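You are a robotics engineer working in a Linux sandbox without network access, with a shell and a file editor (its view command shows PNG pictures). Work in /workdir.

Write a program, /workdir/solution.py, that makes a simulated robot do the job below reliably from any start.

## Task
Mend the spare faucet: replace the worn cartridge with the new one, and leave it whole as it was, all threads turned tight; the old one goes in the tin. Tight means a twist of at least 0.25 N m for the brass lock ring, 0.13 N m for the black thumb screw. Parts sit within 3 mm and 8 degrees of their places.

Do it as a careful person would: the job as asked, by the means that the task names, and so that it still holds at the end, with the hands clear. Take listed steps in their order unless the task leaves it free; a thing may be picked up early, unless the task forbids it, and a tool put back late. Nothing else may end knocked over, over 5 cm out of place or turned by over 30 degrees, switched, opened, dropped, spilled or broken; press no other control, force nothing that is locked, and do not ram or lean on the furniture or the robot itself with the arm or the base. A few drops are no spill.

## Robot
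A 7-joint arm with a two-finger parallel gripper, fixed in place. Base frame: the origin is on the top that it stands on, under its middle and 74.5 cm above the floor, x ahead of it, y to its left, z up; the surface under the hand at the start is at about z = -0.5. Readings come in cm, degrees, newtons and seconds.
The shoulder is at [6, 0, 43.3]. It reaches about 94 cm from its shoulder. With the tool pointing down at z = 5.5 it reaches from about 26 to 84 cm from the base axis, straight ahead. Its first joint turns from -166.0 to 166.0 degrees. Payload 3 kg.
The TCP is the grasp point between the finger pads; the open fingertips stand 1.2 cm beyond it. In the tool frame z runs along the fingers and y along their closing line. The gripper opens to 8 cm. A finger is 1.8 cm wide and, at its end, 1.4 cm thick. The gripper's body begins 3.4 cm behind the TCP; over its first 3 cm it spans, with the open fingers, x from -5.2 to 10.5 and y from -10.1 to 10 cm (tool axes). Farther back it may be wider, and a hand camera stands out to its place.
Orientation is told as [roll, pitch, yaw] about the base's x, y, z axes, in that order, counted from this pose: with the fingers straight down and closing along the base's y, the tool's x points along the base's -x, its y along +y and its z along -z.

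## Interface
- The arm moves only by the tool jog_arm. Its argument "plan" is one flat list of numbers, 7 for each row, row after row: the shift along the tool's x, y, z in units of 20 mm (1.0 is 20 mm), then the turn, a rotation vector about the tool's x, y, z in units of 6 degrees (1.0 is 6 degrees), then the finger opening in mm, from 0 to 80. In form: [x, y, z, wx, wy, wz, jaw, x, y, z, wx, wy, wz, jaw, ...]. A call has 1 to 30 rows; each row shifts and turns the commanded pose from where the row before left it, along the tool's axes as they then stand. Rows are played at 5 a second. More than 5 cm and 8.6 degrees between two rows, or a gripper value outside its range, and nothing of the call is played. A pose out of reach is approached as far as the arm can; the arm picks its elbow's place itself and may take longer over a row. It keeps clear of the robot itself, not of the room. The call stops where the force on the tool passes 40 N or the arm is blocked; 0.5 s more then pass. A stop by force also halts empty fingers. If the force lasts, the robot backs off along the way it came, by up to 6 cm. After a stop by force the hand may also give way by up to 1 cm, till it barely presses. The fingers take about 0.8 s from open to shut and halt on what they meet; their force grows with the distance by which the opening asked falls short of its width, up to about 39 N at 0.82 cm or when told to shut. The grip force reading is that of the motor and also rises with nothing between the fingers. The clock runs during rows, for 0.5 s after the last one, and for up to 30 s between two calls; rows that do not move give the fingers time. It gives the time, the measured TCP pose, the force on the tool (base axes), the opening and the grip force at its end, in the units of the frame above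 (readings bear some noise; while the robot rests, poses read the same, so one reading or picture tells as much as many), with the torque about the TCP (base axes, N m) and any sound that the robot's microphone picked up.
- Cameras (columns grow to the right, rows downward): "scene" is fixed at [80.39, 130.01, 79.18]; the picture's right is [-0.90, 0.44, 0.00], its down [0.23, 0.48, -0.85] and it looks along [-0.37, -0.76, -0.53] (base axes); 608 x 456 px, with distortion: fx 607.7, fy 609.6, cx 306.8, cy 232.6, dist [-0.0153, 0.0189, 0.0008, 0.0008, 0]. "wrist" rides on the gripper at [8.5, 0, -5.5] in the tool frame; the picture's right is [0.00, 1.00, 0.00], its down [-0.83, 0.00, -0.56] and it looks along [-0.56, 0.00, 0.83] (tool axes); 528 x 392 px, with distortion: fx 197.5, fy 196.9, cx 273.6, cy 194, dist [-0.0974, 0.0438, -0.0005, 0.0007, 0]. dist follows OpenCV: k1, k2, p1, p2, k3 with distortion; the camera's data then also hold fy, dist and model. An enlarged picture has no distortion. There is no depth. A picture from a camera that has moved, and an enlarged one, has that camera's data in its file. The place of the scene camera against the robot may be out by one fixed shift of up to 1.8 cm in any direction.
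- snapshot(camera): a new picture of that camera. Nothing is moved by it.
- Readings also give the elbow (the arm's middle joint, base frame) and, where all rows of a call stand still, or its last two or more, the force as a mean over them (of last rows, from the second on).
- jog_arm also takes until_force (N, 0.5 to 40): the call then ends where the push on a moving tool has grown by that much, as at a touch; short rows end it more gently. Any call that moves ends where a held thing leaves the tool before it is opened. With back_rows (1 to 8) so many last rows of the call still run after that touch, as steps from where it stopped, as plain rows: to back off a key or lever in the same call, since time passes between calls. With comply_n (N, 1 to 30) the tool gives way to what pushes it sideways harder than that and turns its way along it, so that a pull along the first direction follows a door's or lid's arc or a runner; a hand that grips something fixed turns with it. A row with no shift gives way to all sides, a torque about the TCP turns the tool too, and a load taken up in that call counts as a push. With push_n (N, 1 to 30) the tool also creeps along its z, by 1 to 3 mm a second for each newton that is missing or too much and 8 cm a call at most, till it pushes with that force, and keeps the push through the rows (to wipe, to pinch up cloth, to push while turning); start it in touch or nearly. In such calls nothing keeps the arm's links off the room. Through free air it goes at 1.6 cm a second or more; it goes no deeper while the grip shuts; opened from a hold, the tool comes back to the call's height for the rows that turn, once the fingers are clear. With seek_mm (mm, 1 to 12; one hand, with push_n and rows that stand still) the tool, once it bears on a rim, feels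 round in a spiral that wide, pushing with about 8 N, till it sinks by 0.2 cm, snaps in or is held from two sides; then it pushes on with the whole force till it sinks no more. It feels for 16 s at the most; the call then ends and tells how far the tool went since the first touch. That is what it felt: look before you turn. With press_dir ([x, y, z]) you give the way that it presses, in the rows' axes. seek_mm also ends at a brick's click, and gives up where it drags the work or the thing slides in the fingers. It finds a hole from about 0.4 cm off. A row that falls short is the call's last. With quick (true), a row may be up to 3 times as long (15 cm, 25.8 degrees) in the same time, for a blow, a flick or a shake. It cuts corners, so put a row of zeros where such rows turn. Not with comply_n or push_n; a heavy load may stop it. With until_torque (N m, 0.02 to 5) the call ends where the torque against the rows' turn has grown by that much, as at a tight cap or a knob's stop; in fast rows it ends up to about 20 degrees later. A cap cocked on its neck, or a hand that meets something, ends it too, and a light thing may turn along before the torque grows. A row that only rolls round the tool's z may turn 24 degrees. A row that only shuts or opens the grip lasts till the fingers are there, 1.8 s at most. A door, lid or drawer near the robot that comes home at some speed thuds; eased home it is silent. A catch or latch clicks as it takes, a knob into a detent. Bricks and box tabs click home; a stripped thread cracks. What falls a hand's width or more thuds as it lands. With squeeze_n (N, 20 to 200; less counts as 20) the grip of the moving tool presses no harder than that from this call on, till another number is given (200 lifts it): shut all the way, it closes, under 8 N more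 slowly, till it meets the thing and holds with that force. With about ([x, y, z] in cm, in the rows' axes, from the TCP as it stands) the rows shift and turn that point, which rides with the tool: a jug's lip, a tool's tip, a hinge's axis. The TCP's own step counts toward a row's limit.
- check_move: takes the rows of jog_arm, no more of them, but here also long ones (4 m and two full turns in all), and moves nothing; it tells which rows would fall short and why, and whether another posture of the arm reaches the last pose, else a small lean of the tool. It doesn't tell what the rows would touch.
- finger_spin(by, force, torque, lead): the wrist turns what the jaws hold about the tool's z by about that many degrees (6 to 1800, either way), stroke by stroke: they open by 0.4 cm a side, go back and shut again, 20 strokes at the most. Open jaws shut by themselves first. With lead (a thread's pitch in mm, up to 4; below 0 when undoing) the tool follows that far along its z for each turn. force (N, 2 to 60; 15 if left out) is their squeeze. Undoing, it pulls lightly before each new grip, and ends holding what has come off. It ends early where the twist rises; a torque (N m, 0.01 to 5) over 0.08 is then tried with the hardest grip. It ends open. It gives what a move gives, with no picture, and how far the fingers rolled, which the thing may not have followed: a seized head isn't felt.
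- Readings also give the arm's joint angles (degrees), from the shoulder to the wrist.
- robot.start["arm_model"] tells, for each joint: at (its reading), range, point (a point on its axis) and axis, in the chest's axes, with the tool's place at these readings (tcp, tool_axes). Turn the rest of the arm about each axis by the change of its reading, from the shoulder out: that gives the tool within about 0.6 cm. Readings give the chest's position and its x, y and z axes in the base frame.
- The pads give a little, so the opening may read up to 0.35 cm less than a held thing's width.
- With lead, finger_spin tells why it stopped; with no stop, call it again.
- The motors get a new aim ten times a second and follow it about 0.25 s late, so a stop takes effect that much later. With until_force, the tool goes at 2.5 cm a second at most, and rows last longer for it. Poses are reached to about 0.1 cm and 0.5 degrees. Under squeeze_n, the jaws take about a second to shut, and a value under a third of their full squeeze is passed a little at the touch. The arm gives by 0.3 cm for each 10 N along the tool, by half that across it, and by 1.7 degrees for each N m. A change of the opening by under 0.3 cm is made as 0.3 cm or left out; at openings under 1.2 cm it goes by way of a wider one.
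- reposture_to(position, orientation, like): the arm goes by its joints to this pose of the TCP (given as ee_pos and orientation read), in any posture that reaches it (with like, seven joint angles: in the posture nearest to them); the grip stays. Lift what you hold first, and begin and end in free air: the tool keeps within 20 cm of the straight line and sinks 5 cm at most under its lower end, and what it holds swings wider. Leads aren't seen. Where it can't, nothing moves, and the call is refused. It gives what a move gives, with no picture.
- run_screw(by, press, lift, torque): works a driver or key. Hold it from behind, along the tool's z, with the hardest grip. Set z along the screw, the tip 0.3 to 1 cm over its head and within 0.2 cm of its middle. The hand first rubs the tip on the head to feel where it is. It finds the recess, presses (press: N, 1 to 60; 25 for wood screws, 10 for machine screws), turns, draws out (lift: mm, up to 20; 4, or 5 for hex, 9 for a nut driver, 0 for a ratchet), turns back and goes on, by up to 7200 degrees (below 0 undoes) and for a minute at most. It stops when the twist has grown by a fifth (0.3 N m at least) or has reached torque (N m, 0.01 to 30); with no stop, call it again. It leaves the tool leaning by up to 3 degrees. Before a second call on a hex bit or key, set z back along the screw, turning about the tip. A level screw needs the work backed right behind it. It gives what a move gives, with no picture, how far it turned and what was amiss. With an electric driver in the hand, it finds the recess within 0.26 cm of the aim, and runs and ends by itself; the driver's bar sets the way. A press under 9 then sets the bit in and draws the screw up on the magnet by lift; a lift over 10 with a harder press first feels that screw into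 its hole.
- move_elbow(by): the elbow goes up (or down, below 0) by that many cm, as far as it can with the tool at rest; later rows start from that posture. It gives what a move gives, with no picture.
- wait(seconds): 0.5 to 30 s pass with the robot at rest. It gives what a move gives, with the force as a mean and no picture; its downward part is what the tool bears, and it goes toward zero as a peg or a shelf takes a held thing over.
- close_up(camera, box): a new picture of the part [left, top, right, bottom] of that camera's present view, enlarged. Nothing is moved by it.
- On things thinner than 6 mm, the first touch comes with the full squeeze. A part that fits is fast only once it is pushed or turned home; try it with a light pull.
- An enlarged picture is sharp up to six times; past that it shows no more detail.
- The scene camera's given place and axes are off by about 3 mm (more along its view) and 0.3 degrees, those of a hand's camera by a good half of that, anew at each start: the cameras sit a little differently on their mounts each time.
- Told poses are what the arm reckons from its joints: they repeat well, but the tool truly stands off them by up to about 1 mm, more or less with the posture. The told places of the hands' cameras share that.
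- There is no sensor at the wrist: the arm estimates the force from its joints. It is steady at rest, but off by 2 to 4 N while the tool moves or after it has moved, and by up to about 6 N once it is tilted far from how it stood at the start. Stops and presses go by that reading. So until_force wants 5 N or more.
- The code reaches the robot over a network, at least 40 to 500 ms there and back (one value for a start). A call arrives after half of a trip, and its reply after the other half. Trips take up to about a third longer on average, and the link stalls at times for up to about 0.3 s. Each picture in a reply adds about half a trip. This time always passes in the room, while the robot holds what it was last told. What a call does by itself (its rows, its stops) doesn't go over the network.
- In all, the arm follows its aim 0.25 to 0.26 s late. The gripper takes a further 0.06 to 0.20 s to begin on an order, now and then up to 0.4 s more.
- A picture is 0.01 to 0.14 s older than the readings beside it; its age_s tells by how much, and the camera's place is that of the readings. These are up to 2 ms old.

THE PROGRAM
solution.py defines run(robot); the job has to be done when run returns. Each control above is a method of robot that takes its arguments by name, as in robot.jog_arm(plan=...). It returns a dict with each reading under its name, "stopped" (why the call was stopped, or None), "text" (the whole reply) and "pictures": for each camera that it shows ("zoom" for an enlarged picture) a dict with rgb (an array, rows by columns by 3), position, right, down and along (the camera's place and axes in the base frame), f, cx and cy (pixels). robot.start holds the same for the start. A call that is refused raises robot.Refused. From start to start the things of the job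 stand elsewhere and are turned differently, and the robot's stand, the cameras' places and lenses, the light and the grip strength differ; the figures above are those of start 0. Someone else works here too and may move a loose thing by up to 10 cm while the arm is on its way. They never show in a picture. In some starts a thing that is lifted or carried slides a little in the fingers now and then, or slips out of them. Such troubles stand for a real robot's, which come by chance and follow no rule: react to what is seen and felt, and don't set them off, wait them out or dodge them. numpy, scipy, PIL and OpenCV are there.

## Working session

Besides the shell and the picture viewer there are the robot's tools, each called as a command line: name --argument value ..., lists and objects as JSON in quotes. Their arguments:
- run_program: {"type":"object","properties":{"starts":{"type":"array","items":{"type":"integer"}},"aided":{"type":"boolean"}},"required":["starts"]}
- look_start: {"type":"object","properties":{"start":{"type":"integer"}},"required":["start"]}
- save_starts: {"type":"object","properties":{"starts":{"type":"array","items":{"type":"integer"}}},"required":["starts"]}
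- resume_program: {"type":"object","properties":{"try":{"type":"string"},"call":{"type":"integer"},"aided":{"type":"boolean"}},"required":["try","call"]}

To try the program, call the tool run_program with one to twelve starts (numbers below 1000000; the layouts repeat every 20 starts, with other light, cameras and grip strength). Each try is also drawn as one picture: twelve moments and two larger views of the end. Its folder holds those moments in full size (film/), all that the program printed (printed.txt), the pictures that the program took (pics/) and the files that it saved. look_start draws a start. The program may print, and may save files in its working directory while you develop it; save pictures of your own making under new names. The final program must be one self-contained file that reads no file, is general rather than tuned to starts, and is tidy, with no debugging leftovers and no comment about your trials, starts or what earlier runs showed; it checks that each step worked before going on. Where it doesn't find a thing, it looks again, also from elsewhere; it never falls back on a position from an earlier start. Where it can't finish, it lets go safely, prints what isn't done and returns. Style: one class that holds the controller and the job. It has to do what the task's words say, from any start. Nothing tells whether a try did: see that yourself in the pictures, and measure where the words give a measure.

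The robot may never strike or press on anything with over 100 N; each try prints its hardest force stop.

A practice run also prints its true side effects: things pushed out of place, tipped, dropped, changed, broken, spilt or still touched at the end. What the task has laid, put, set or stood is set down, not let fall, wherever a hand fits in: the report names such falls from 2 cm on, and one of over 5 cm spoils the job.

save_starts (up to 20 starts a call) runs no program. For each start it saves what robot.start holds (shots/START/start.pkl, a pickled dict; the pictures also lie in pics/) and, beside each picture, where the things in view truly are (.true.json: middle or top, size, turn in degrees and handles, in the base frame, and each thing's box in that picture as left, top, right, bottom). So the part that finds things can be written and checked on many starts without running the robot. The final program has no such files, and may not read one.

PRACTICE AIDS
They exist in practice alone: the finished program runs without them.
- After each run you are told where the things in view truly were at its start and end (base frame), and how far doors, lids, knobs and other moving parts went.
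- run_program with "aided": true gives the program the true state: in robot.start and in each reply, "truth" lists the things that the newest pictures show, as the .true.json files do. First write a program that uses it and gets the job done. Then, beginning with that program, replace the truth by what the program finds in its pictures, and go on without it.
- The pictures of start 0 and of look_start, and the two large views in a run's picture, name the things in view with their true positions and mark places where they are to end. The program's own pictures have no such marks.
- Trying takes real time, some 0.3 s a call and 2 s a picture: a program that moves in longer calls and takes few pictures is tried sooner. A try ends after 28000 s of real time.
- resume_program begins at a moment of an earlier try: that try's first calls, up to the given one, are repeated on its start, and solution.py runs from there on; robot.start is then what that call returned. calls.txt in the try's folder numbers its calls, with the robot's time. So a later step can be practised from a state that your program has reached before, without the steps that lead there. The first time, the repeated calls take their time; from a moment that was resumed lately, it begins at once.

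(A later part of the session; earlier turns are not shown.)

```bash
cd /workdir && ls && ls dev runs && wc -l dev/main.py && sed -n 1,420p dev/main.py
```

```text
dev
m1.png
m2.png
mont.py
pics
runs
shots
solution.py
start0
dev:
base.py
bev.py
cal.pkl
cal.py
core.py
core0.py
dims.py
e1.py
e2.py
e3.py
ed.py
harness.py
lay.py
main.py
mk.py
off.py
show.py
t1.py
t10.py
t2.py
t3.py
t4.pkl
t4.py
t5.py
t6.py
t7.py
t8.py
t9.py
v1.py
v2.py
x1.py
x2.py

runs:
002_start1
003_start1
004_start1
005_start1
006_start1
007_start1
008_start1
009_start1
010_start1
011_start1
012_start1
013_start1
014_start1
015_start1
016_start1
017_start0
018_start0
019_start12
019_start2
019_start5
019_start9
020_start10
020_start11
020_start13
020_start14
020_start16
020_start19
020_start2
020_start3
020_start4
020_start6
020_start7
020_start8
021_start10
022_start10
025_start14
025_start20
025_start32
026_start20
027_start20
028_start14
028_start20
028_start21
028_start22
028_start23
028_start24
028_start25
028_start26
028_start27
028_start28
028_start29
028_start30
029_start23
029_start24
029_start25
029_start28
029_start29
029_start31
029_start32
029_start33
029_start35
029_start36
029_start37
029_start38
030_start31
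1171 dev/main.py
"""Mends the spare faucet: strips it, puts the worn cartridge in the tin and rebuilds it round the new one.

Lengths are in cm and angles in degrees; poses are 4 x 4 matrices. Things are modelled as convex solids,
which are matched to the edges and colours of wrist pictures and kept clear of in moves.
"""
from itertools import product
from types import SimpleNamespace

import cv2
import numpy as np
from numpy.linalg import inv, norm
from scipy import ndimage
from scipy.spatial.transform import Rotation

# Kinds of marks on a solid: two kinds of edge, then the colours of faces.
CREASE, OUTLINE, PLAIN, BLACK, WHITE, BRASS, BLUE, RED, CHROME, GREEN = range(10)

# Per part, at the nominal size: what carries it and how high; how far above that seat it first meets
# its counterpart, and how far above it is clear; its width and the height of the fingertips in a grip;
# the turns between equal grips and between equal seats; the fingertips' opening, height and force in
# a press on its top.
PARTS = {name: SimpleNamespace(**dict(zip(
    ('carrier', 'seat', 'entry', 'clear', 'width', 'tips', 'grips', 'seats', 'straddle', 'top', 'push'), row)))
    for name, row in {
        'worn': ('faucet', 6.20, 3.3, 5.1, 0.94, 5.50, 90, 90, 2.8, 4.08, 26),
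        'new': ('faucet', 6.20, 3.3, 5.1, 0.94, 5.50, 90, 90, 2.8, 4.08, 26),
        'ring': ('faucet', 9.14, 1.3, 5.4, 4.48, 0.40, 10, 20, 2.8, 1.72, 8),
        'dome': ('faucet', 8.94, 2.0, 5.6, 5.11, 0.55, 10, 20, 2.4, 2.81, 26),
        'lever': ('faucet', 11.93, 1.5, 2.7, 3.62, 0.40, 180, 360, 2.8, 2.02, 10),
        'screw': ('lever', 0.73, 1.3, 2.7, 1.99, 1.50, 20, 20, 0.6, 2.38, 8)}.items()}

# Per thread: its pitch and its length in turns; the twist that counts as tight and the twist not to pass.
THREADS = {'ring': SimpleNamespace(pitch=0.15, turns=3.2, tight=0.3, ample=0.42),
           'screw': SimpleNamespace(pitch=0.07, turns=4.3, tight=0.15, ample=0.35)}
FASTENERS = {'lever': 'screw', 'ring': 'ring'}
RUNNING_TWIST = 0.3  # N m; much more would turn the whole faucet

TIP = 1.2           # from the TCP to the fingertips
PLAY = 1.3          # how much wider than a part the fingers open
TIN_RIM = 2.7
TIN_FLOOR = 0.4
GOOD_MATCH = 0.33
SHOULDER = np.array([6.0, 0.0])
FINGERS_DOWN = np.diag([-1.0, 1.0, -1.0, 1.0])
GRID = np.stack(np.meshgrid(np.arange(-40, 100, 0.5), np.arange(-100, 100, 0.5)), -1)


# ---------------------------------------------------------------- poses

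def shift(x=0.0, y=0.0, z=0.0):
    pose = np.eye(4)
    pose[:3, 3] = x, y, z
    return pose


def turn(x=0.0, y=0.0, z=0.0):
    pose = np.eye(4)
    pose[:3, :3] = cv2.Rodrigues(np.radians([x, y, z]))[0]
    return pose


def nudge(by):
    return shift(*by[:3]) @ turn(*by[3:6])


def scaling(factor):
    return np.diag([factor, factor, factor, 1.0])


def apply(pose, points):
    return points @ np.swapaxes(pose[..., :3, :3], -1, -2) + pose[..., None, :3, 3]


def unit(vectors):
    return vectors / np.maximum(norm(vectors, axis=-1, keepdims=True), 1e-9)


def rotvec(pose):
    return Rotation.from_matrix(pose[:3, :3]).as_rotvec(degrees=True)


def heading(pose):
    return np.degrees(np.arctan2(pose[1, 0] - pose[0, 1], pose[0, 0] + pose[1, 1]))


def spacing(first, second):
    """Horizontal distance between two poses."""
    return norm(first[:2, 3] - second[:2, 3])


def radius(pose):
    return norm(pose[:2, 3] - SHOULDER)


def within_radii(pose, least, most):
    """The pose, shifted toward or away from the shoulder until it lies between two radii."""
    return shift(*unit(pose[:2, 3] - SHOULDER) * (np.clip(radius(pose), least, most) - radius(pose))) @ pose


def easy_heading(pose):
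    """The tool's heading at which the last joint is in the middle of its range."""
    x, y = pose[:2, 3] - SHOULDER
    return np.degrees(np.arctan2(y, x)) + 45


def wrist_turn(pose):
    return (heading(pose @ FINGERS_DOWN) - easy_heading(pose) + 180) % 360 - 180


def over(pose, height, wrist):
    """A tool pose with the fingers down, at some height over a pose."""
    place = shift(*pose[:2, 3], pose[2, 3] + height)
    return place @ turn(z=easy_heading(place) + wrist) @ FINGERS_DOWN


def between(start, goal, step, angle=8.0):
    """Tool poses along a straight line, turning the way round that the wrist allows."""
    first, last = (easy_heading(pose) + wrist_turn(pose) for pose in (start, goal))
    lean = rotvec(inv(start) @ turn(z=first - last) @ goal)
    way = goal[:3, 3] - start[:3, 3]
    count = int(max(norm(way) / step, (norm(lean) + abs(last - first)) / angle)) + 1
    poses = []
    for share in np.arange(1, count + 1) / count:
        poses.append(turn(z=share * (last - first)) @ start @ turn(*share * lean))
        poses[-1][:3, 3] = start[:3, 3] + share * way
    return poses


# ---------------------------------------------------------------- solids

def loft(lower, upper, side=PLAIN, cap=PLAIN):
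    """The convex solid between two outlines: its face planes, and marks on its edges and coloured faces.

    A mark is a row of position, direction, the normals of the faces on either side, and kind.
    """
    lower, upper = np.array(lower, float), np.array(upper, float)
    along = np.roll(lower, -1, 0) - lower
    walls = unit(np.cross(along, upper - lower))
    axis = np.tile(unit(np.cross(along[0], along[1])), (len(walls), 1))
    marks = []

    def strew(starts, ends, lefts, rights, kind, pitch):
        for start, end, left, right in zip(starts, ends, lefts, rights):
            count = max(1, round(norm(end - start) / pitch))
            for share in (np.arange(count) + 0.5) / count:
                marks.append([*(start + share * (end - start)), *unit(end - start), *left, *right, kind])

    for rim, facing in ((lower, -axis), (upper, axis)):
        strew(rim, np.roll(rim, -1, 0), walls, facing, CREASE, 0.3)
    strew(lower, upper, walls, np.roll(walls, 1, 0), CREASE if len(walls) == 4 else OUTLINE, 0.3)
    few = slice(None, None, 1 if len(walls) == 4 else 2)
    if side != PLAIN:
        feet, heads = ((rim + np.roll(rim, -1, 0))[few] / 2 for rim in (lower, upper))
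        strew(feet, heads, walls[few], walls[few], side, 0.6)
    if cap != PLAIN:
        inner = 0.8 * upper[few] + 0.2 * upper.mean(0)
        strew(inner, np.roll(inner, -1, 0), axis, axis, cap, 0.6)
    normals = np.vstack([walls, -axis[0], axis[0]])
    offsets = (normals * np.vstack([lower, lower[0], upper[0]])).sum(1)
    return SimpleNamespace(normals=normals, offsets=offsets, marks=np.array(marks))


def rod(z0, z1, r0, r1=None, **colours):
    angles = np.linspace(0, 2 * np.pi, max(12, round(20 * r0)), endpoint=False)
    return loft(*([(r * np.cos(a), r * np.sin(a), z) for a in angles] for z, r in ((z0, r0), (z1, r1 or r0))),
                **colours)


def box(x0, x1, y0, y1, z0, z1, rise=0.0, **colours):
    return loft(*([(x0, y0, z), (x1, y0, z + rise), (x1, y1, z + rise), (x0, y1, z)] for z in (z0, z1)), **colours)


def moved(solids, pose):
    """Solids carried to a pose, which may also scale them."""
    size = norm(pose[:3, 0])
    rotation = pose[:3, :3].T / size
    carried = []
    for solid in solids:
        normals = solid.normals @ rotation
        directions = (solid.marks[:, 3:12].reshape(-1, 3) @ rotation).reshape(-1, 9)
        carried.append(SimpleNamespace(normals=normals, offsets=solid.offsets * size + normals @ pose[:3, 3],
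                                       marks=np.c_[apply(pose, solid.marks[:, :3]), directions, solid.marks[:, 12]]))
    return carried


def skin(solids, stride=1):
    return np.vstack([solid.marks[::stride, :3] for solid in solids])


def distance(points, solids):
    """A lower bound of the distance from each set of points to the solids."""
    return np.min([(points @ solid.normals.T - solid.offsets).max(-1).min(-1) for solid in solids], 0)


def faucet_solids(scale):
    """The shapes of the faucet and its parts, each standing on its origin; spout and handle point along x."""
    def cartridge(foot, shell):
        return [rod(0.64, 1.92, 1.65, side=foot), rod(1.92, 4.14, 1.65, side=shell, cap=shell),
                rod(4.14, 5.49, 1.15, side=shell, cap=shell), box(-0.46, 0.46, -0.46, 0.46, 5.49, 7.21, side=BRASS),
                rod(7.01, 7.21, 0.225)]

    shapes = {
        'faucet': [box(-5.2, 5.2, -5.71, 5.71, 0, 1.28, cap=BLACK), rod(1.28, 1.6, 2.83), rod(1.6, 8.96, 2.57),
                   rod(8.96, 10.07, 1.87, side=BRASS), box(2.2, 11.22, -1.24, 1.24, 4.85, 5.1, 1.55, cap=CHROME)],
        'worn': cartridge(BRASS, BRASS),
        'new': cartridge(BLUE, WHITE),
        'ring': [rod(0, 1.82, 2.16, side=BRASS, cap=BRASS), rod(1.3, 1.82, 1.22)],
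        'dome': [rod(0, 2.03, 2.57), rod(2.03, 2.84, 2.57, 1.62, side=CHROME), rod(2.3, 2.84, 1.29)],
        'lever': [rod(0.06, 1.87, 1.81), rod(1.87, 2.02, 1.81, 1.71, cap=CHROME),
                  box(1.5, 8.3, -0.91, 0.91, 1.43, 1.82, 0.77, cap=CHROME),
                  box(7.23, 7.81, 0.16, 0.74, 2.28, 2.48, 0.065, cap=BLUE),
                  box(7.23, 7.81, -0.74, -0.16, 2.28, 2.48, 0.065, cap=RED)],
        'screw': [rod(0, 1.33, 0.2), rod(1.33, 2.15, 1.04, side=BLACK), rod(2.15, 2.33, 1.04, 0.9, cap=BLACK)]}
    return {name: moved(solids, scaling(scale)) for name, solids in shapes.items()}


def lying(name, scale):
    """The pose of a cartridge or of the screw on its side, centred on the origin."""
    middle, height = (1.8, 1.03) if name == 'screw' else (3.0, 1.65)
    return shift(-middle * scale, 0, height * scale) @ turn(y=90)


def resting_poses(name, scale):
    """The ways in which a thing can stand or lie on a level top, every 30 degrees, centred on the origin."""
    faces = {'faucet': [(shift(), 360)],
             'ring': [(shift(), 30)],
             'dome': [(shift(), 30)],
             'lever': [(shift(-3), 360), (shift(-3, 0, 0.65) @ turn(y=21), 360)],
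             'screw': [(lying(name, scale), 360)],
             'new': [(shift(), 90), (lying(name, scale), 360)]}
    return [turn(z=yaw) @ face for face, period in faces.get(name, faces['new']) for yaw in range(0, period, 30)]


def top_grasps(name, scale):
    """Tool poses for gripping a part from its top, in its own frame, their costs and the part's width there."""
    part = PARTS[name]
    goals, costs = [], []
    for lean in (0, 10, -10, 20, -20, 30, -30, 38, -38, 45, -45, 52, -52):
        tips = part.tips * scale + (0.2 if name == 'screw' else 0.9) * abs(np.sin(np.radians(lean)))
        for skew in (0, 25, -25) if name == 'lever' else (0,):
            for yaw in range(skew, 360 + skew, part.grips):
                goals.append(shift(z=tips) @ turn(z=yaw) @ turn(y=lean) @ shift(z=TIP) @ FINGERS_DOWN)
                costs.append(abs(lean) / 5 + abs(skew) / 8)
    return goals, costs, part.width * scale


def spare_grasps(name, scale):
    """The same for just shifting a part: the lever by its handle, anything that lies on its side by its body."""
    hold, width = {'lever': (shift(5 * scale, 0, 2.4), 1.82),
                   'screw': (shift(-0.6, 0, 1.8 * scale) @ turn(y=-90), 1.99)}.get(
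        name, (shift(-0.3, 0, 2.8 * scale) @ turn(y=-90), 3.3))
    leans = (0, 15, -15, 30, -30, 40, -40)
    goals = [hold @ turn(z=yaw) @ turn(y=lean) @ FINGERS_DOWN for yaw in (0, 180) for lean in leans]
    return goals, np.abs(2 * leans) / 5, width * scale


PALM = [box(-5.2, 4, -10.2, 10.2, -11, -3.4), box(4, 11, -2.8, 2.8, -10, -3.4)]
PALM_IN_VIEW = [box(-2, 2, -10.2, 10.2, -11, -3.65)]
FINGER = [box(-0.9, 0.9, 0, 1.4, -1, TIP), box(-1, 1, 0.6, 3, -3.4, -1)]
STAND = [box(-21, 14.7, -14.7, 21.2, -2, 10.2), box(-10, 15, -10, 10, 10, 52)]


def finger_solids(opening):
    return moved(FINGER, shift(y=opening / 2)) + moved(FINGER, turn(z=180) @ shift(y=opening / 2))


# ---------------------------------------------------------------- pictures

def camera_pose(picture):
    return np.vstack([np.transpose([picture[key] for key in ('right', 'down', 'along', 'position')]), [0, 0, 0, 1]])


def colour_maps(rgb):
    hue, saturation, value = cv2.split(cv2.cvtColor(rgb, cv2.COLOR_RGB2HSV))
    green = (hue > 85) & (hue < 185) & (saturation > 0.08) & (value > 0.06)
    if green.any():
        green &= saturation > 0.45 * np.percentile(saturation[green], 75)
    maps = np.zeros((GREEN + 1, *hue.shape), bool)
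    maps[BLACK] = (value < 0.45) & (saturation * value < 0.08) & ~green
    maps[WHITE] = (value > 0.2) & (saturation < 0.3) & ~green
    maps[BRASS] = (hue > 15) & (hue < 80) & (saturation > 0.3)
    maps[BLUE] = (hue > 190) & (hue < 240) & (saturation > 0.35)
    maps[RED] = ((hue > 335) | (hue < 18)) & (saturation > 0.3) & (saturation * value > 0.08)
    maps[CHROME], maps[GREEN] = ~green, green
    return maps


def edge_strength(slopes, across):
    """How clearly, from 0 to 1, the picture changes in the given directions and not along them."""
    x, y = across[..., :1], across[..., 1:]
    strength = norm(slopes[0] * x + slopes[1] * y, axis=-1) - 1.5 * norm(slopes[1] * x - slopes[0] * y, axis=-1)
    return np.maximum(strength, 0) / (np.maximum(strength, 0) + 0.012)


def edge_distances(slopes):
    """For eight directions, the distance from each pixel to the nearest edge across that direction."""
    rows, columns = np.indices(slopes[0].shape[:2], np.float32)
    maps = []
    for angle in np.arange(8) * np.pi / 8:
        x, y = across = np.float32([np.cos(angle), np.sin(angle)])
        strength = edge_strength(slopes, across)
        beside = np.maximum(cv2.remap(strength, columns + x, rows + y, cv2.INTER_LINEAR),
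                            cv2.remap(strength, columns - x, rows - y, cv2.INTER_LINEAR))
        maps.append(cv2.distanceTransform(np.uint8((strength < beside) | (strength < 0.4)), cv2.DIST_L2, 3))
    return np.array(maps)


def tint_of(grey_pixels):
    grey = np.median(np.float32(grey_pixels).reshape(-1, 3), 0) + 1
    return grey / grey.mean()


def study(picture, mount_error, tint):
    """An undistorted picture as a view: its camera, edges and colours."""
    rgb = cv2.GaussianBlur(np.float32(picture['rgb']) / 255, (0, 0), 0.9)
    slopes = [cv2.Sobel(np.sqrt(rgb + 0.03), cv2.CV_32F, *order) / 8 for order in ((1, 0), (0, 1))]
    return SimpleNamespace(camera=camera_pose(picture) @ mount_error, focal=picture['f'],
                           centre=np.array([picture['cx'], picture['cy']]), size=np.array(rgb.shape[1::-1]),
                           slopes=slopes, distances=edge_distances(slopes),
                           colours=colour_maps(np.minimum(rgb / tint, 1 / tint.max())))


def project(view, points):
    return points[..., :2] / np.maximum(points[..., 2:], 0.1) * view.focal + view.centre


def pixel_indices(view, points):
    """Rows and columns of points in the camera's frame, and which of them lie within the picture."""
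    pixels = project(view, points).round().astype(int)
    within = ((pixels >= 0) & (pixels < view.size)).all(-1)
    return pixels[..., 1] * within, pixels[..., 0] * within, within


def hidden(points, eye, solids):
    """Which points the solids hide from the eye."""
    found = np.zeros(len(points), bool)
    for solid in solids:
        outside = points @ solid.normals.T - solid.offsets + 0.03
        leaving = (eye - points) @ solid.normals.T
        crossing = -outside / np.where(leaving == 0, 1e-9, leaving)
        found |= np.where(leaving < 0, crossing, 0).max(1) < np.where(leaving >= 0, crossing, 1).min(1)
    return found


def visible(view, solids, pose, screens=(), stride=1):
    """The marks of a shape that face the camera and are hidden neither by itself nor by the screens."""
    eye = (inv(pose) @ view.camera)[:3, 3]
    marks = np.vstack([solid.marks for solid in solids])
    left, right = (((eye - marks[:, :3]) * marks[:, i:i + 3]).sum(1) > 0 for i in (6, 9))
    marks = marks[np.where(marks[:, 12] == OUTLINE, left ^ right, left | right)][::stride]
    marks = marks[~hidden(marks[:, :3], eye, solids)]
    return marks[~hidden(apply(pose, marks[:, :3]), view.camera[:3, 3], screens)]


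def trace(view, pose, marks):
    """Pixels of marks, the directions across their edges, and which lie within the picture."""
    seen = inv(view.camera) @ pose
    pixels = project(view, apply(seen, marks[:, :3]))
    along = unit(project(view, apply(seen, marks[:, :3] + 0.01 * marks[:, 3:6])) - pixels)
    return pixels, along[:, ::-1] * [1, -1], ((pixels > 2) & (pixels < view.size - 3)).all(1)


def nearest_edges(view, pixels, across, spread):
    """How far across each mark the likeliest edge lies, and how well it fits."""
    steps = np.arange(-2.5 * spread - 2, 2.5 * spread + 2, 0.5)
    probes = np.float32(pixels[:, None] + steps[:, None] * across[:, None])
    slopes = [cv2.remap(slope, probes, None, cv2.INTER_CUBIC) for slope in view.slopes]
    strength = edge_strength(slopes, across[:, None])
    weights = strength * (strength == ndimage.maximum_filter1d(strength, 5)) * np.exp(-0.5 * (steps / spread) ** 2)
    return weights ** 3 @ steps / ((weights ** 3).sum(1) + 1e-9), weights.max(1)


def rough_match(view, poses, marks):
    """Quick scores of many poses of a shape."""
    kinds = marks[:, 12].astype(int)
    across = trace(view, poses[0], marks)[1]
    ways = np.round(np.arctan2(across[:, 1], across[:, 0]) * 8 / np.pi).astype(int) % 8
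    rows, columns, within = pixel_indices(view, apply(inv(view.camera) @ poses, marks[:, :3]))

    def mean(values, chosen):
        return np.where(within, values, 0.4)[:, chosen].sum(1) / max(chosen.sum(), 1)

    edges = mean(np.exp(-view.distances[ways, rows, columns] ** 2 / 18), kinds <= OUTLINE)
    return edges * (0.3 + 0.7 * mean(view.colours[kinds, rows, columns], kinds > OUTLINE))


def match(view, pose, marks):
    """How well, from 0 to 1, the edges and colours of a view agree with a shape at a pose."""
    kinds = marks[:, 12].astype(int)
    pixels, across, within = trace(view, pose, marks)
    edge, face = within & (kinds <= OUTLINE), within & (kinds > OUTLINE)
    if edge.sum() < 15 or not face.any() or within.mean() < 0.5:
        return 0.0
    columns, rows = pixels[face].round().astype(int).T
    weights = nearest_edges(view, pixels[edge], across[edge], 1.5)[1]
    return weights.sum() / (len(weights) + 5) * (0.3 + 0.7 * view.colours[kinds[face], rows, columns].mean())


def polish(sights, place, found, slack, spreads):
    """Improve the parameters of the pose place(view, parameters) by drawing marks onto edges in some views."""
    for spread in spreads:
        rows, gaps = [np.diag(1 / slack)], [-found / slack]
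        for view, marks in sights:
            pixels, across, within = trace(view, place(view, found), marks)
            edge = within & (marks[:, 12] <= OUTLINE)
            if edge.any():
                offsets, weights = nearest_edges(view, pixels[edge], across[edge], spread)
                weights = np.sqrt(weights) / (1.5 * spread)
                poses = inv(view.camera) @ [place(view, found + step) for step in 1e-4 * np.eye(len(slack))]
                motion = project(view, apply(poses, marks[edge, :3])) - pixels[edge]
                rows.append(((motion * across[edge]).sum(-1) * 1e4 * weights).T)
                gaps.append(offsets * weights)
        found = found + np.linalg.lstsq(np.vstack(rows), np.concatenate(gaps), rcond=None)[0]
    return found


def locate(view, solids, guesses, scatter, screens, pivot=None):
    """The best score and pose of a shape near some guesses.

    scatter tells how far it may be shifted along and turned about the axes of the pivot; without a
```

```bash
cd /workdir && sed -n 420,800p dev/main.py
```

```text
    scatter tells how far it may be shifted along and turned about the axes of the pivot; without a
    pivot, these are the base's axes through the shape's middle.
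    """
    scatter = np.maximum(scatter, 1e-3)
    draws = np.random.default_rng(0).uniform(-1, 1, (4000, 6)) * scatter
    draws[0] = 0
    nudges = np.array([nudge(draw) for draw in draws])
    points = skin(solids)
    found = []
    for guess in guesses:
        outer = shift(*apply(guess, points).mean(0)) if pivot is None else pivot
        inner = inv(outer) @ guess
        marks = visible(view, solids, guess, stride=len(points) // 700 + 1)
        scores = rough_match(view, outer @ nudges @ inner, marks)
        found += [(scores[i], outer, draws[i], inner) for i in np.argsort(-scores)[:24 // len(guesses) + 3]]
    for count, spreads in ((24, (5, 4, 3, 2, 1.5)), (3, (2, 1.5, 1.5, 1.5))):
        best, found = sorted(found, key=lambda entry: -entry[0])[:count], []
        for _, outer, by, inner in best:
            marks = visible(view, solids, outer @ nudge(by) @ inner, screens)
            by = polish([(view, marks)], lambda _, by: outer @ nudge(by) @ inner, by, scatter / 2, spreads)
            exposure = min(1.4 * len(marks) / len(visible(view, solids, outer @ nudge(by) @ inner)), 1)
            found.append((exposure * match(view, outer @ nudge(by) @ inner, marks), outer, by, inner))
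    score, outer, by, inner = max(found, key=lambda entry: entry[0])
    return score, outer @ nudge(by) @ inner


def chart(view, colour, height, screens):
    """A map of the grid at some height: 1 where the view shows a colour, -1 another, 0 nothing."""
    points = np.insert(GRID.reshape(-1, 2), 2, height, 1)
    rows, columns, shown = pixel_indices(view, apply(inv(view.camera), points))
    shown[shown] = ~hidden(points[shown], view.camera[:3, 3], screens)
    return (shown * (2 * view.colours[colour, rows, columns] - 1)).reshape(GRID.shape[:2])


def cell(pose):
    """The row and column of the grid under a pose."""
    return tuple(np.int32((pose[:2, 3] - GRID[0, 0]) / (GRID[1, 1] - GRID[0, 0]))[::-1])


def patches(mask):
    """The grid points of each connected patch of a map, largest first, without specks and threads."""
    labels, count = ndimage.label(ndimage.binary_opening(mask, np.ones((2, 2))))
    return sorted((GRID[labels == label + 1] for label in range(count)), key=len, reverse=True)


def rectangle(points, height):
    """The pose, with x along the short side, and the half sizes of the least rectangle round some points."""
    centre, sizes, angle = cv2.minAreaRect(np.float32(points))
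    return shift(*centre, height) @ turn(z=angle + 90 * (sizes[0] > sizes[1])), np.sort(sizes) / 2


def inside(points, frame, half_sizes):
    """Which level points lie in a rectangle."""
    return (abs((points - frame[:2, 3]) @ frame[:2, :2]) < half_sizes).all(-1)


class FaucetMender:
    """The arm's controller, its knowledge of where things are, and the job."""

    def __init__(self, robot):
        self.robot = robot
        self.troubles = RuntimeError, LookupError, robot.Refused
        self.setbacks, self.dice = 0, np.random.default_rng(0)
        self.state = self.tool = None
        self.read(robot.start)
        self.aim, self.opening = self.tool, 8.0
        self.lens = robot.start['pictures']['wrist']
        self.mount, self.mount_error = inv(self.tool) @ camera_pose(self.lens), np.eye(4)
        self.view, self.tints = None, []
        self.floor, self.scale, self.solids = 0.4, 1.0, faucet_solids(1.0)
        self.furniture = list(STAND)
        self.board = self.board_size = self.tin_size = None
        # Each thing's carrier and its pose on that; chains of carriers end in 'room', 'hand' or 'lost'.
        self.places = {name: (part.carrier, shift(z=part.seat)) for name, part in PARTS.items() if name != 'new'}
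        self.places['faucet'] = self.places['new'] = 'lost', np.eye(4)
        self.threaded = set(THREADS)

    # ------------------------------------------------------------ where things are

    def chain(self, name):
        """A thing and all that carry it."""
        return [name, *self.chain(self.places[name][0])] if name in self.places else [name]

    def pose(self, name):
        if name not in self.places:
            return self.tool if name == 'hand' else np.eye(4)
        carrier, relative = self.places[name]
        return self.pose(carrier) @ relative

    def note(self, name, carrier, pose=None):
        self.places[name] = carrier, inv(self.pose(carrier)) @ (self.pose(name) if pose is None else pose)

    def held(self):
        return next((name for name, (carrier, _) in self.places.items() if carrier == 'hand'), None)

    def seat(self, name):
        return self.pose(PARTS[name].carrier) @ shift(z=PARTS[name].seat * self.scale)

    def height(self, name):
        """How far a part stands above its seat."""
        return self.pose(name)[2, 3] - self.seat(name)[2, 3]

    def shape(self, name, without=()):
        """The solids of a thing and of what it carries, in its own frame."""
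        solids = list(self.solids.get(name, []))
        for load, (carrier, relative) in self.places.items():
            if carrier == name and load not in without:
                solids += moved(self.shape(load, without), relative)
        return solids

    def in_tin(self, point):
        return 'tin' in self.places and inside(point, self.pose('tin'), self.tin_size - 1)

    # ------------------------------------------------------------ moving

    def read(self, reply):
        self.state = reply
        self.tool = shift(*reply['ee_pos'])
        self.tool[:3, :3] = Rotation.from_euler('xyz', reply['orientation'], degrees=True).as_matrix()
        self.tool = self.tool @ FINGERS_DOWN

    def rows(self, poses):
        steps = [inv(start) @ goal for start, goal in zip([self.aim, *poses], poses)]
        return [float(value) for step in steps for value in (*step[:3, 3] / 2, *rotvec(step) / 6, 10 * self.opening)]

    def play(self, poses, **options):
        """Lead the commanded pose through some poses; False where a touch or twist ends the move early."""
        for first in range(0, len(poses), 30):
            chunk = poses[first:first + 30]
            self.read(self.robot.jog_arm(plan=self.rows(chunk), **options))
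            reason = self.state['stopped'] or ('out of reach' if 'out of reach' in self.state['text'] else '')
            if "row's line" in reason:
                way = unit((chunk[-1] - self.aim)[:3, 3])
                self.aim = shift(*way * (way @ (self.tool - self.aim)[:3, 3])) @ self.aim
                return False
            self.aim = self.tool if reason or 'seek_mm' in options else chunk[-1]
            if self.held() and ('left the tool' in reason or self.state['width'] < 0.5):
                self.note(self.held(), 'lost')
                raise RuntimeError('a part slipped out of the fingers')
            if 'torque grew' in reason:
                return False
            if reason and 'seek_mm' not in options:
                raise RuntimeError(reason)
        return True

    def go(self, goal, speed=10.0, force=None):
        return self.play(between(self.aim, goal, speed / 5), **({'until_force': force} if force else {}))

    def steer(self, goal, speed, force):
        """Go to a goal, making up for how far the tool now stands off its commanded pose."""
        return self.go(goal @ inv(self.tool) @ self.aim, speed, force)

    def rise(self, by, speed=8.0, force=None):
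        return self.go(shift(z=by) @ self.aim, speed, force)

    def roll(self, angle, speed=75.0, **options):
        """Turn about the tool's axis; positive is clockwise from above."""
        count = int(np.ceil(5 * abs(angle) / speed))
        return self.play([self.aim @ turn(z=angle * (i + 1) / count) for i in range(count)], **options)

    def fingers(self, opening, squeeze=200):
        self.opening = min(opening, 8.0)
        self.play([self.aim], squeeze_n=squeeze)

    def clearance(self, poses, target=None):
        """The hand's least gap to anything, at each pose; the fingers and their load may touch the target."""
        loads = [solid.marks[:, :3] for solid in self.shape('hand')]
        front = finger_solids(self.opening or self.state['width'] + PLAY)
        front += [box(*np.c_[load.min(0), load.max(0)].ravel()) for load in loads]
        hand = skin(PALM + front, 4)
        things = [(skin(solids, 5), side) for solids, side in
                  ((self.shape('room'), PALM), (self.shape('room', [target]), front)) if solids]
        gaps = []
        for pose in poses:
            points = apply(pose, hand)
            gaps.append(min(distance(points, self.furniture),
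                            4 * (apply(pose, skin(PALM + front[:4]))[:, 2].min() - self.floor) + 0.2,
                            *(distance(apply(inv(pose), thing), side) for thing, side in things)))
        return np.array(gaps)

    def roomiest(self, poses, target):
        """The first of some tool poses that has ample room, or else the one with the most."""
        return poses[self.clearance(poses, target).clip(max=1).argmax()]

    def reachable(self, stops):
        poses = []
        for start, goal in zip([self.aim, *stops], stops):
            poses += between(start, goal, 30, 60)
        return 'fall short' not in self.robot.check_move(plan=self.rows(poses))['text']

    def route(self, goal, then):
        """The lowest clear way up, across and down to a goal, if the arm can follow it and go on from there."""
        ends = self.clearance([self.aim, goal]) - 0.2
        needs = min(1.0, ends[0]), min(1.8, *ends), min(1.0, ends[1])
        lowest = max(self.aim[2, 3], goal[2, 3])
        refusals = 0
        for height, slant in product(np.arange(lowest, max(lowest + 1, 30), 2), (0, 0.5, 1)):
            nearest = np.interp(height, [7, 12, 17], [25, 29, 31])
            stops = [within_radii(shift(*np.r_[slant * end[:2, 2] / end[2, 2], 1] * (height - end[2, 3])) @ end,
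                                  nearest, 78) for end in (self.aim, goal)] + [goal]
            if all(self.clearance(between(start, end, 1.5)).min() > need
                   for start, end, need in zip([self.aim, *stops], stops, needs)):
                if self.reachable([*stops, *then]):
                    return stops
                refusals += 1
                if refusals == 4:
                    break
        return None

    def raise_elbow(self):
        """Bring the elbow back over the line from shoulder to wrist when it has wandered sideways."""
        x, y = unit((self.tool @ shift(z=-20))[:2, 3] - SHOULDER)
        ahead, aside = np.array([[x, y], [-y, x]]) @ (self.state['elbow'][:2] - SHOULDER)
        if ahead > 6 and abs(aside) > 6 and self.tool[2, 2] < -0.99:
            self.read(self.robot.move_elbow(by=20))

    def travel(self, goal, then=()):
        """Go through free air to a goal; False, without a move, where there is no way."""
        stops = self.route(goal, then)
        if stops is None:
            return False
        self.play([*between(self.aim, stops[0], 2.5), stops[0], *between(*stops[:2], 2.5)])
        self.raise_elbow()
        if not self.go(goal, 2.5, 10):
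            raise RuntimeError('something is in the way')
        drift = inv(self.aim) @ self.tool
        self.aim = self.aim @ nudge(0.25 * np.r_[drift[:3, 3], rotvec(drift)])
        return True

    def approach(self, goals, costs, lift, target=None):
        """Hover over the best of some tool poses that is clear and within reach; tell which it is."""
        usable = [i for i, goal in enumerate(goals)
                  if abs(wrist_turn(goal)) < 150 and goal[2, 2] < -0.55 and abs(goal[2, 1]) < 0.2]
        costs = {i: costs[i] + (wrist_turn(goals[i]) / 70) ** 2 + self.dice.uniform(0, self.setbacks) for i in usable}
        usable = sorted(usable, key=costs.get)[:500]
        gaps = dict(zip(usable, self.clearance([goals[i] for i in usable], target)))
        for i in sorted((i for i in usable if gaps[i] > 0.3), key=lambda i: costs[i] + 3 * max(0, 1.6 - gaps[i]))[:16]:
            hovers = [shift(z=lift) @ goals[i]] + ([] if self.held() else [goals[i] @ shift(z=-lift)])
            if self.travel(self.roomiest(hovers, target), [shift(z=-0.5) @ goals[i]]):
                return i
        raise LookupError('no clear way within reach')

    # ------------------------------------------------------------ looking

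    def look(self, points=None, margin=0.0):
        """Take a new wrist view, enlarged round some points or whole; the grey palm in it gives the light's tint."""
        size = np.array(self.lens['rgb'].shape[1::-1])
        middle = half = size / 2
        if points is not None:
            seen = apply(inv(self.tool @ self.mount), points)
            depths = np.maximum(seen[:, 2:], 3)
            rays = np.clip(seen[:, :2] / depths, -1.6, 1.6)
            bend = np.polyval([*self.lens['dist'][1::-1], 1], (rays ** 2).sum(1, keepdims=True))
            pixels = rays * bend * self.lens['f'] + [self.lens['cx'], self.lens['cy']]
            border = margin * self.lens['f'] / depths
            low, high = np.clip([(pixels - border).min(0), (pixels + border).max(0)], 0, size)
            half = size / 2 * max(*(high - low) / size, 1 / 6)
            middle = np.clip((low + high) / 2, half, size - half)
        frame = [int(round(value)) for value in (*middle - half, *middle + half)]
        picture = self.robot.close_up(camera='wrist', box=frame)['pictures']['zoom']
        if points is None:
            self.tints.append(tint_of(picture['rgb'][-15:]))
        self.view = study(picture, self.mount_error, np.median(self.tints, 0))
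        return self.view

    def screens(self, name=None):
        """The solids that may hide a thing."""
        hand = PALM_IN_VIEW + finger_solids(self.state['width']) + self.shape('hand', [name])
        return moved(hand, self.tool) + self.shape('room', [name, 'tin'])

    def see(self, name, scatter, guesses=None):
        """Look for a thing near its known pose or some guesses; note its pose if it is there."""
        guesses = guesses or [self.pose(name)]
        solids, carrier = self.shape(name), self.places[name][0]
        view = self.look(apply(np.array(guesses), skin(solids, 5)).reshape(-1, 3), 1 + scatter[0])
        score, pose = locate(view, solids, guesses, scatter, self.screens(name),
                             self.tool if carrier == 'hand' else None)
        if score > GOOD_MATCH:
            self.note(name, 'room' if carrier == 'lost' else carrier, pose)
        return score > GOOD_MATCH

    def see_standing(self, name):
        """Look for a thing that should stand or lie where it was."""
        return self.see(name, [1.2, 1.2, 0.02, 0, 0, {'ring': 0, 'dome': 0, 'faucet': 12}.get(name, 25)])

    def see_held(self):
        """Measure how the held part sits in the fingers, where it may have slid."""
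        name = self.held()
        spin = 12 if name == 'lever' else 1
        return self.see(name, [0.4, 0.05, 0.5, 1, 7, spin]) or self.see(name, [0.8, 0.1, 1, 2, 25, 2 * spin])

    def overviews(self, near):
        """Views from above, first of a place and then of the rest of the board."""
        local = np.clip((inv(self.board) @ near)[:2, 3], 9 - self.board_size, self.board_size - 9)
        for x, y in (local, (0, 0), (0, self.board_size[1] / 2), (0, -self.board_size[1] / 2)):
            for wrist in (0, -110, 110):
                if self.travel(over(within_radii(self.board @ shift(x, y), 38, 70), 27, wrist)):
                    yield self.look()

    def search(self, name):
        """Find a thing among the patches on the board that neither its colour nor known things explain."""
        self.note(name, 'lost')
        last = self.pose(name)
        on_board = inside(GRID, self.board, self.board_size - 1.2)
        for view in self.overviews(last):
            if name in PARTS and spacing(last, self.seat(name)) < 3:
                perches = [shift(*self.seat(name)[:3, 3] + [0, 0, z]) @ turn(z=heading(last)) for z in range(4)]
                if self.see(name, [0.3, 0.3, 0.6, 10, 10, 20], perches):
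                    return self.note(name, PARTS[name].carrier)
            green, red = (chart(view, colour, self.floor + 1, self.screens()) for colour in (GREEN, RED))
            odd = patches(on_board & (green < 0) & ~ndimage.binary_dilation(red >= 0, np.ones((3, 3))))
            odd = [patch for patch in odd if len(patch) > 5][:6]
            if name == 'faucet':
                odd = patches(on_board & (chart(view, BLACK, self.floor + 1, self.screens()) > 0))[:2]
            for patch in odd:
                x, y = middle = (patch.min(0) + patch.max(0)) / 2
                ground = shift(x, y, self.floor + TIN_FLOOR * self.in_tin(middle))
                span = np.clip(np.ptp(patch, axis=0).max() / 3, 1.5, 5)
                guesses = [ground @ rest for rest in resting_poses(name, self.scale)]
                if self.see(name, [span, span, 0.7 if name == 'faucet' and self.scale == 1 else 0.02, 0, 0, 16], guesses):
                    return None
        raise RuntimeError(f'the {name} part is nowhere to be seen')

    def see_tin(self, view):
        """Find the tin as the large red patch on the board."""
        rim, foot = (chart(view, RED, self.floor + height, self.screens()) for height in (TIN_RIM, TIN_FLOOR))
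        for patch in patches((rim > 0) & (foot >= 0) & inside(GRID, self.board, self.board_size + 6))[:1]:
            frame, half_sizes = rectangle(patch, self.floor)
            if 3.2 < half_sizes[0] and half_sizes[1] < 8:
                x, y = self.tin_size = half_sizes
                self.solids['tin'] = [box(-x, x, -y, y, 0, TIN_RIM)]
                self.note('tin', 'room', frame)
                return True
        return False

    def find_tin(self):
        if not any(map(self.see_tin, self.overviews(self.pose('tin') if 'tin' in self.places else self.board))):
            raise RuntimeError('the tin is nowhere to be seen')

    def first_views(self):
        """The scene camera's view, then the wrist camera's as the hand turns on the spot."""
        picture = self.robot.snapshot(camera='scene')['pictures']['scene']
        paleness = picture['rgb'].min(-1)
        yield study(picture, np.eye(4), tint_of(picture['rgb'][paleness >= np.percentile(paleness, 70)]))
        for wrist in (-45, -135, 45, 135):
            self.go(over(self.aim, 0, wrist))
            yield self.look()

    def find_board(self):
        """Find the green board, go to it level, as there may be shelves overhead, and chart it from above."""
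        for view in self.first_views():
            found = patches(chart(view, GREEN, self.floor, self.screens()) > 0)
            if found and len(found[0]) > 1500:
                break
        else:
            raise RuntimeError('the board is nowhere to be seen')
        middle = within_radii(shift(*found[0].mean(0)), 42, 65)
        self.go(over(middle, max(self.aim[2, 3], 33), -90))
        votes = 0
        for wrist in (-135, -45, 45, 135):
            self.go(over(middle, 38, wrist))
            votes += chart(self.look(), GREEN, self.floor, self.screens())
        self.board, self.board_size = rectangle((patches(votes > 0) or found)[0], self.floor)

    def calibrate(self):
        """Measure the faucet's pose and size, and the camera's error on its mount, from views all round."""
        sights, rows, eyes = [], [], []
        for height, wrist in ((28, 60), (20, 125), (20, 40), (20, -45), (20, -130), (28, -120)):
            if not (self.travel(over(self.pose('faucet'), self.floor + height - self.pose('faucet')[2, 3], wrist))
                    and self.see('faucet', [1, 1, 1, 0.3, 0.3, 4])):
                raise RuntimeError('the faucet is not where it was')
            sights.append((self.view, visible(self.view, self.shape('faucet'), self.pose('faucet'),
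                                              self.screens('faucet'))))
            eyes.append(self.view.camera[:3, 3])
            rows.append(np.c_[np.eye(3), -self.tool[:3, :2], eyes[-1] - self.pose('faucet')[:3, 3]])
        *position, x, y, scale = np.linalg.lstsq(np.vstack(rows), np.concatenate(eyes), rcond=None)[0]
        rough = shift(*position) @ turn(z=heading(self.pose('faucet')))

        def mount_error(by):
            return inv(self.mount) @ shift(*by[6:8]) @ self.mount @ turn(*by[8:11])
```

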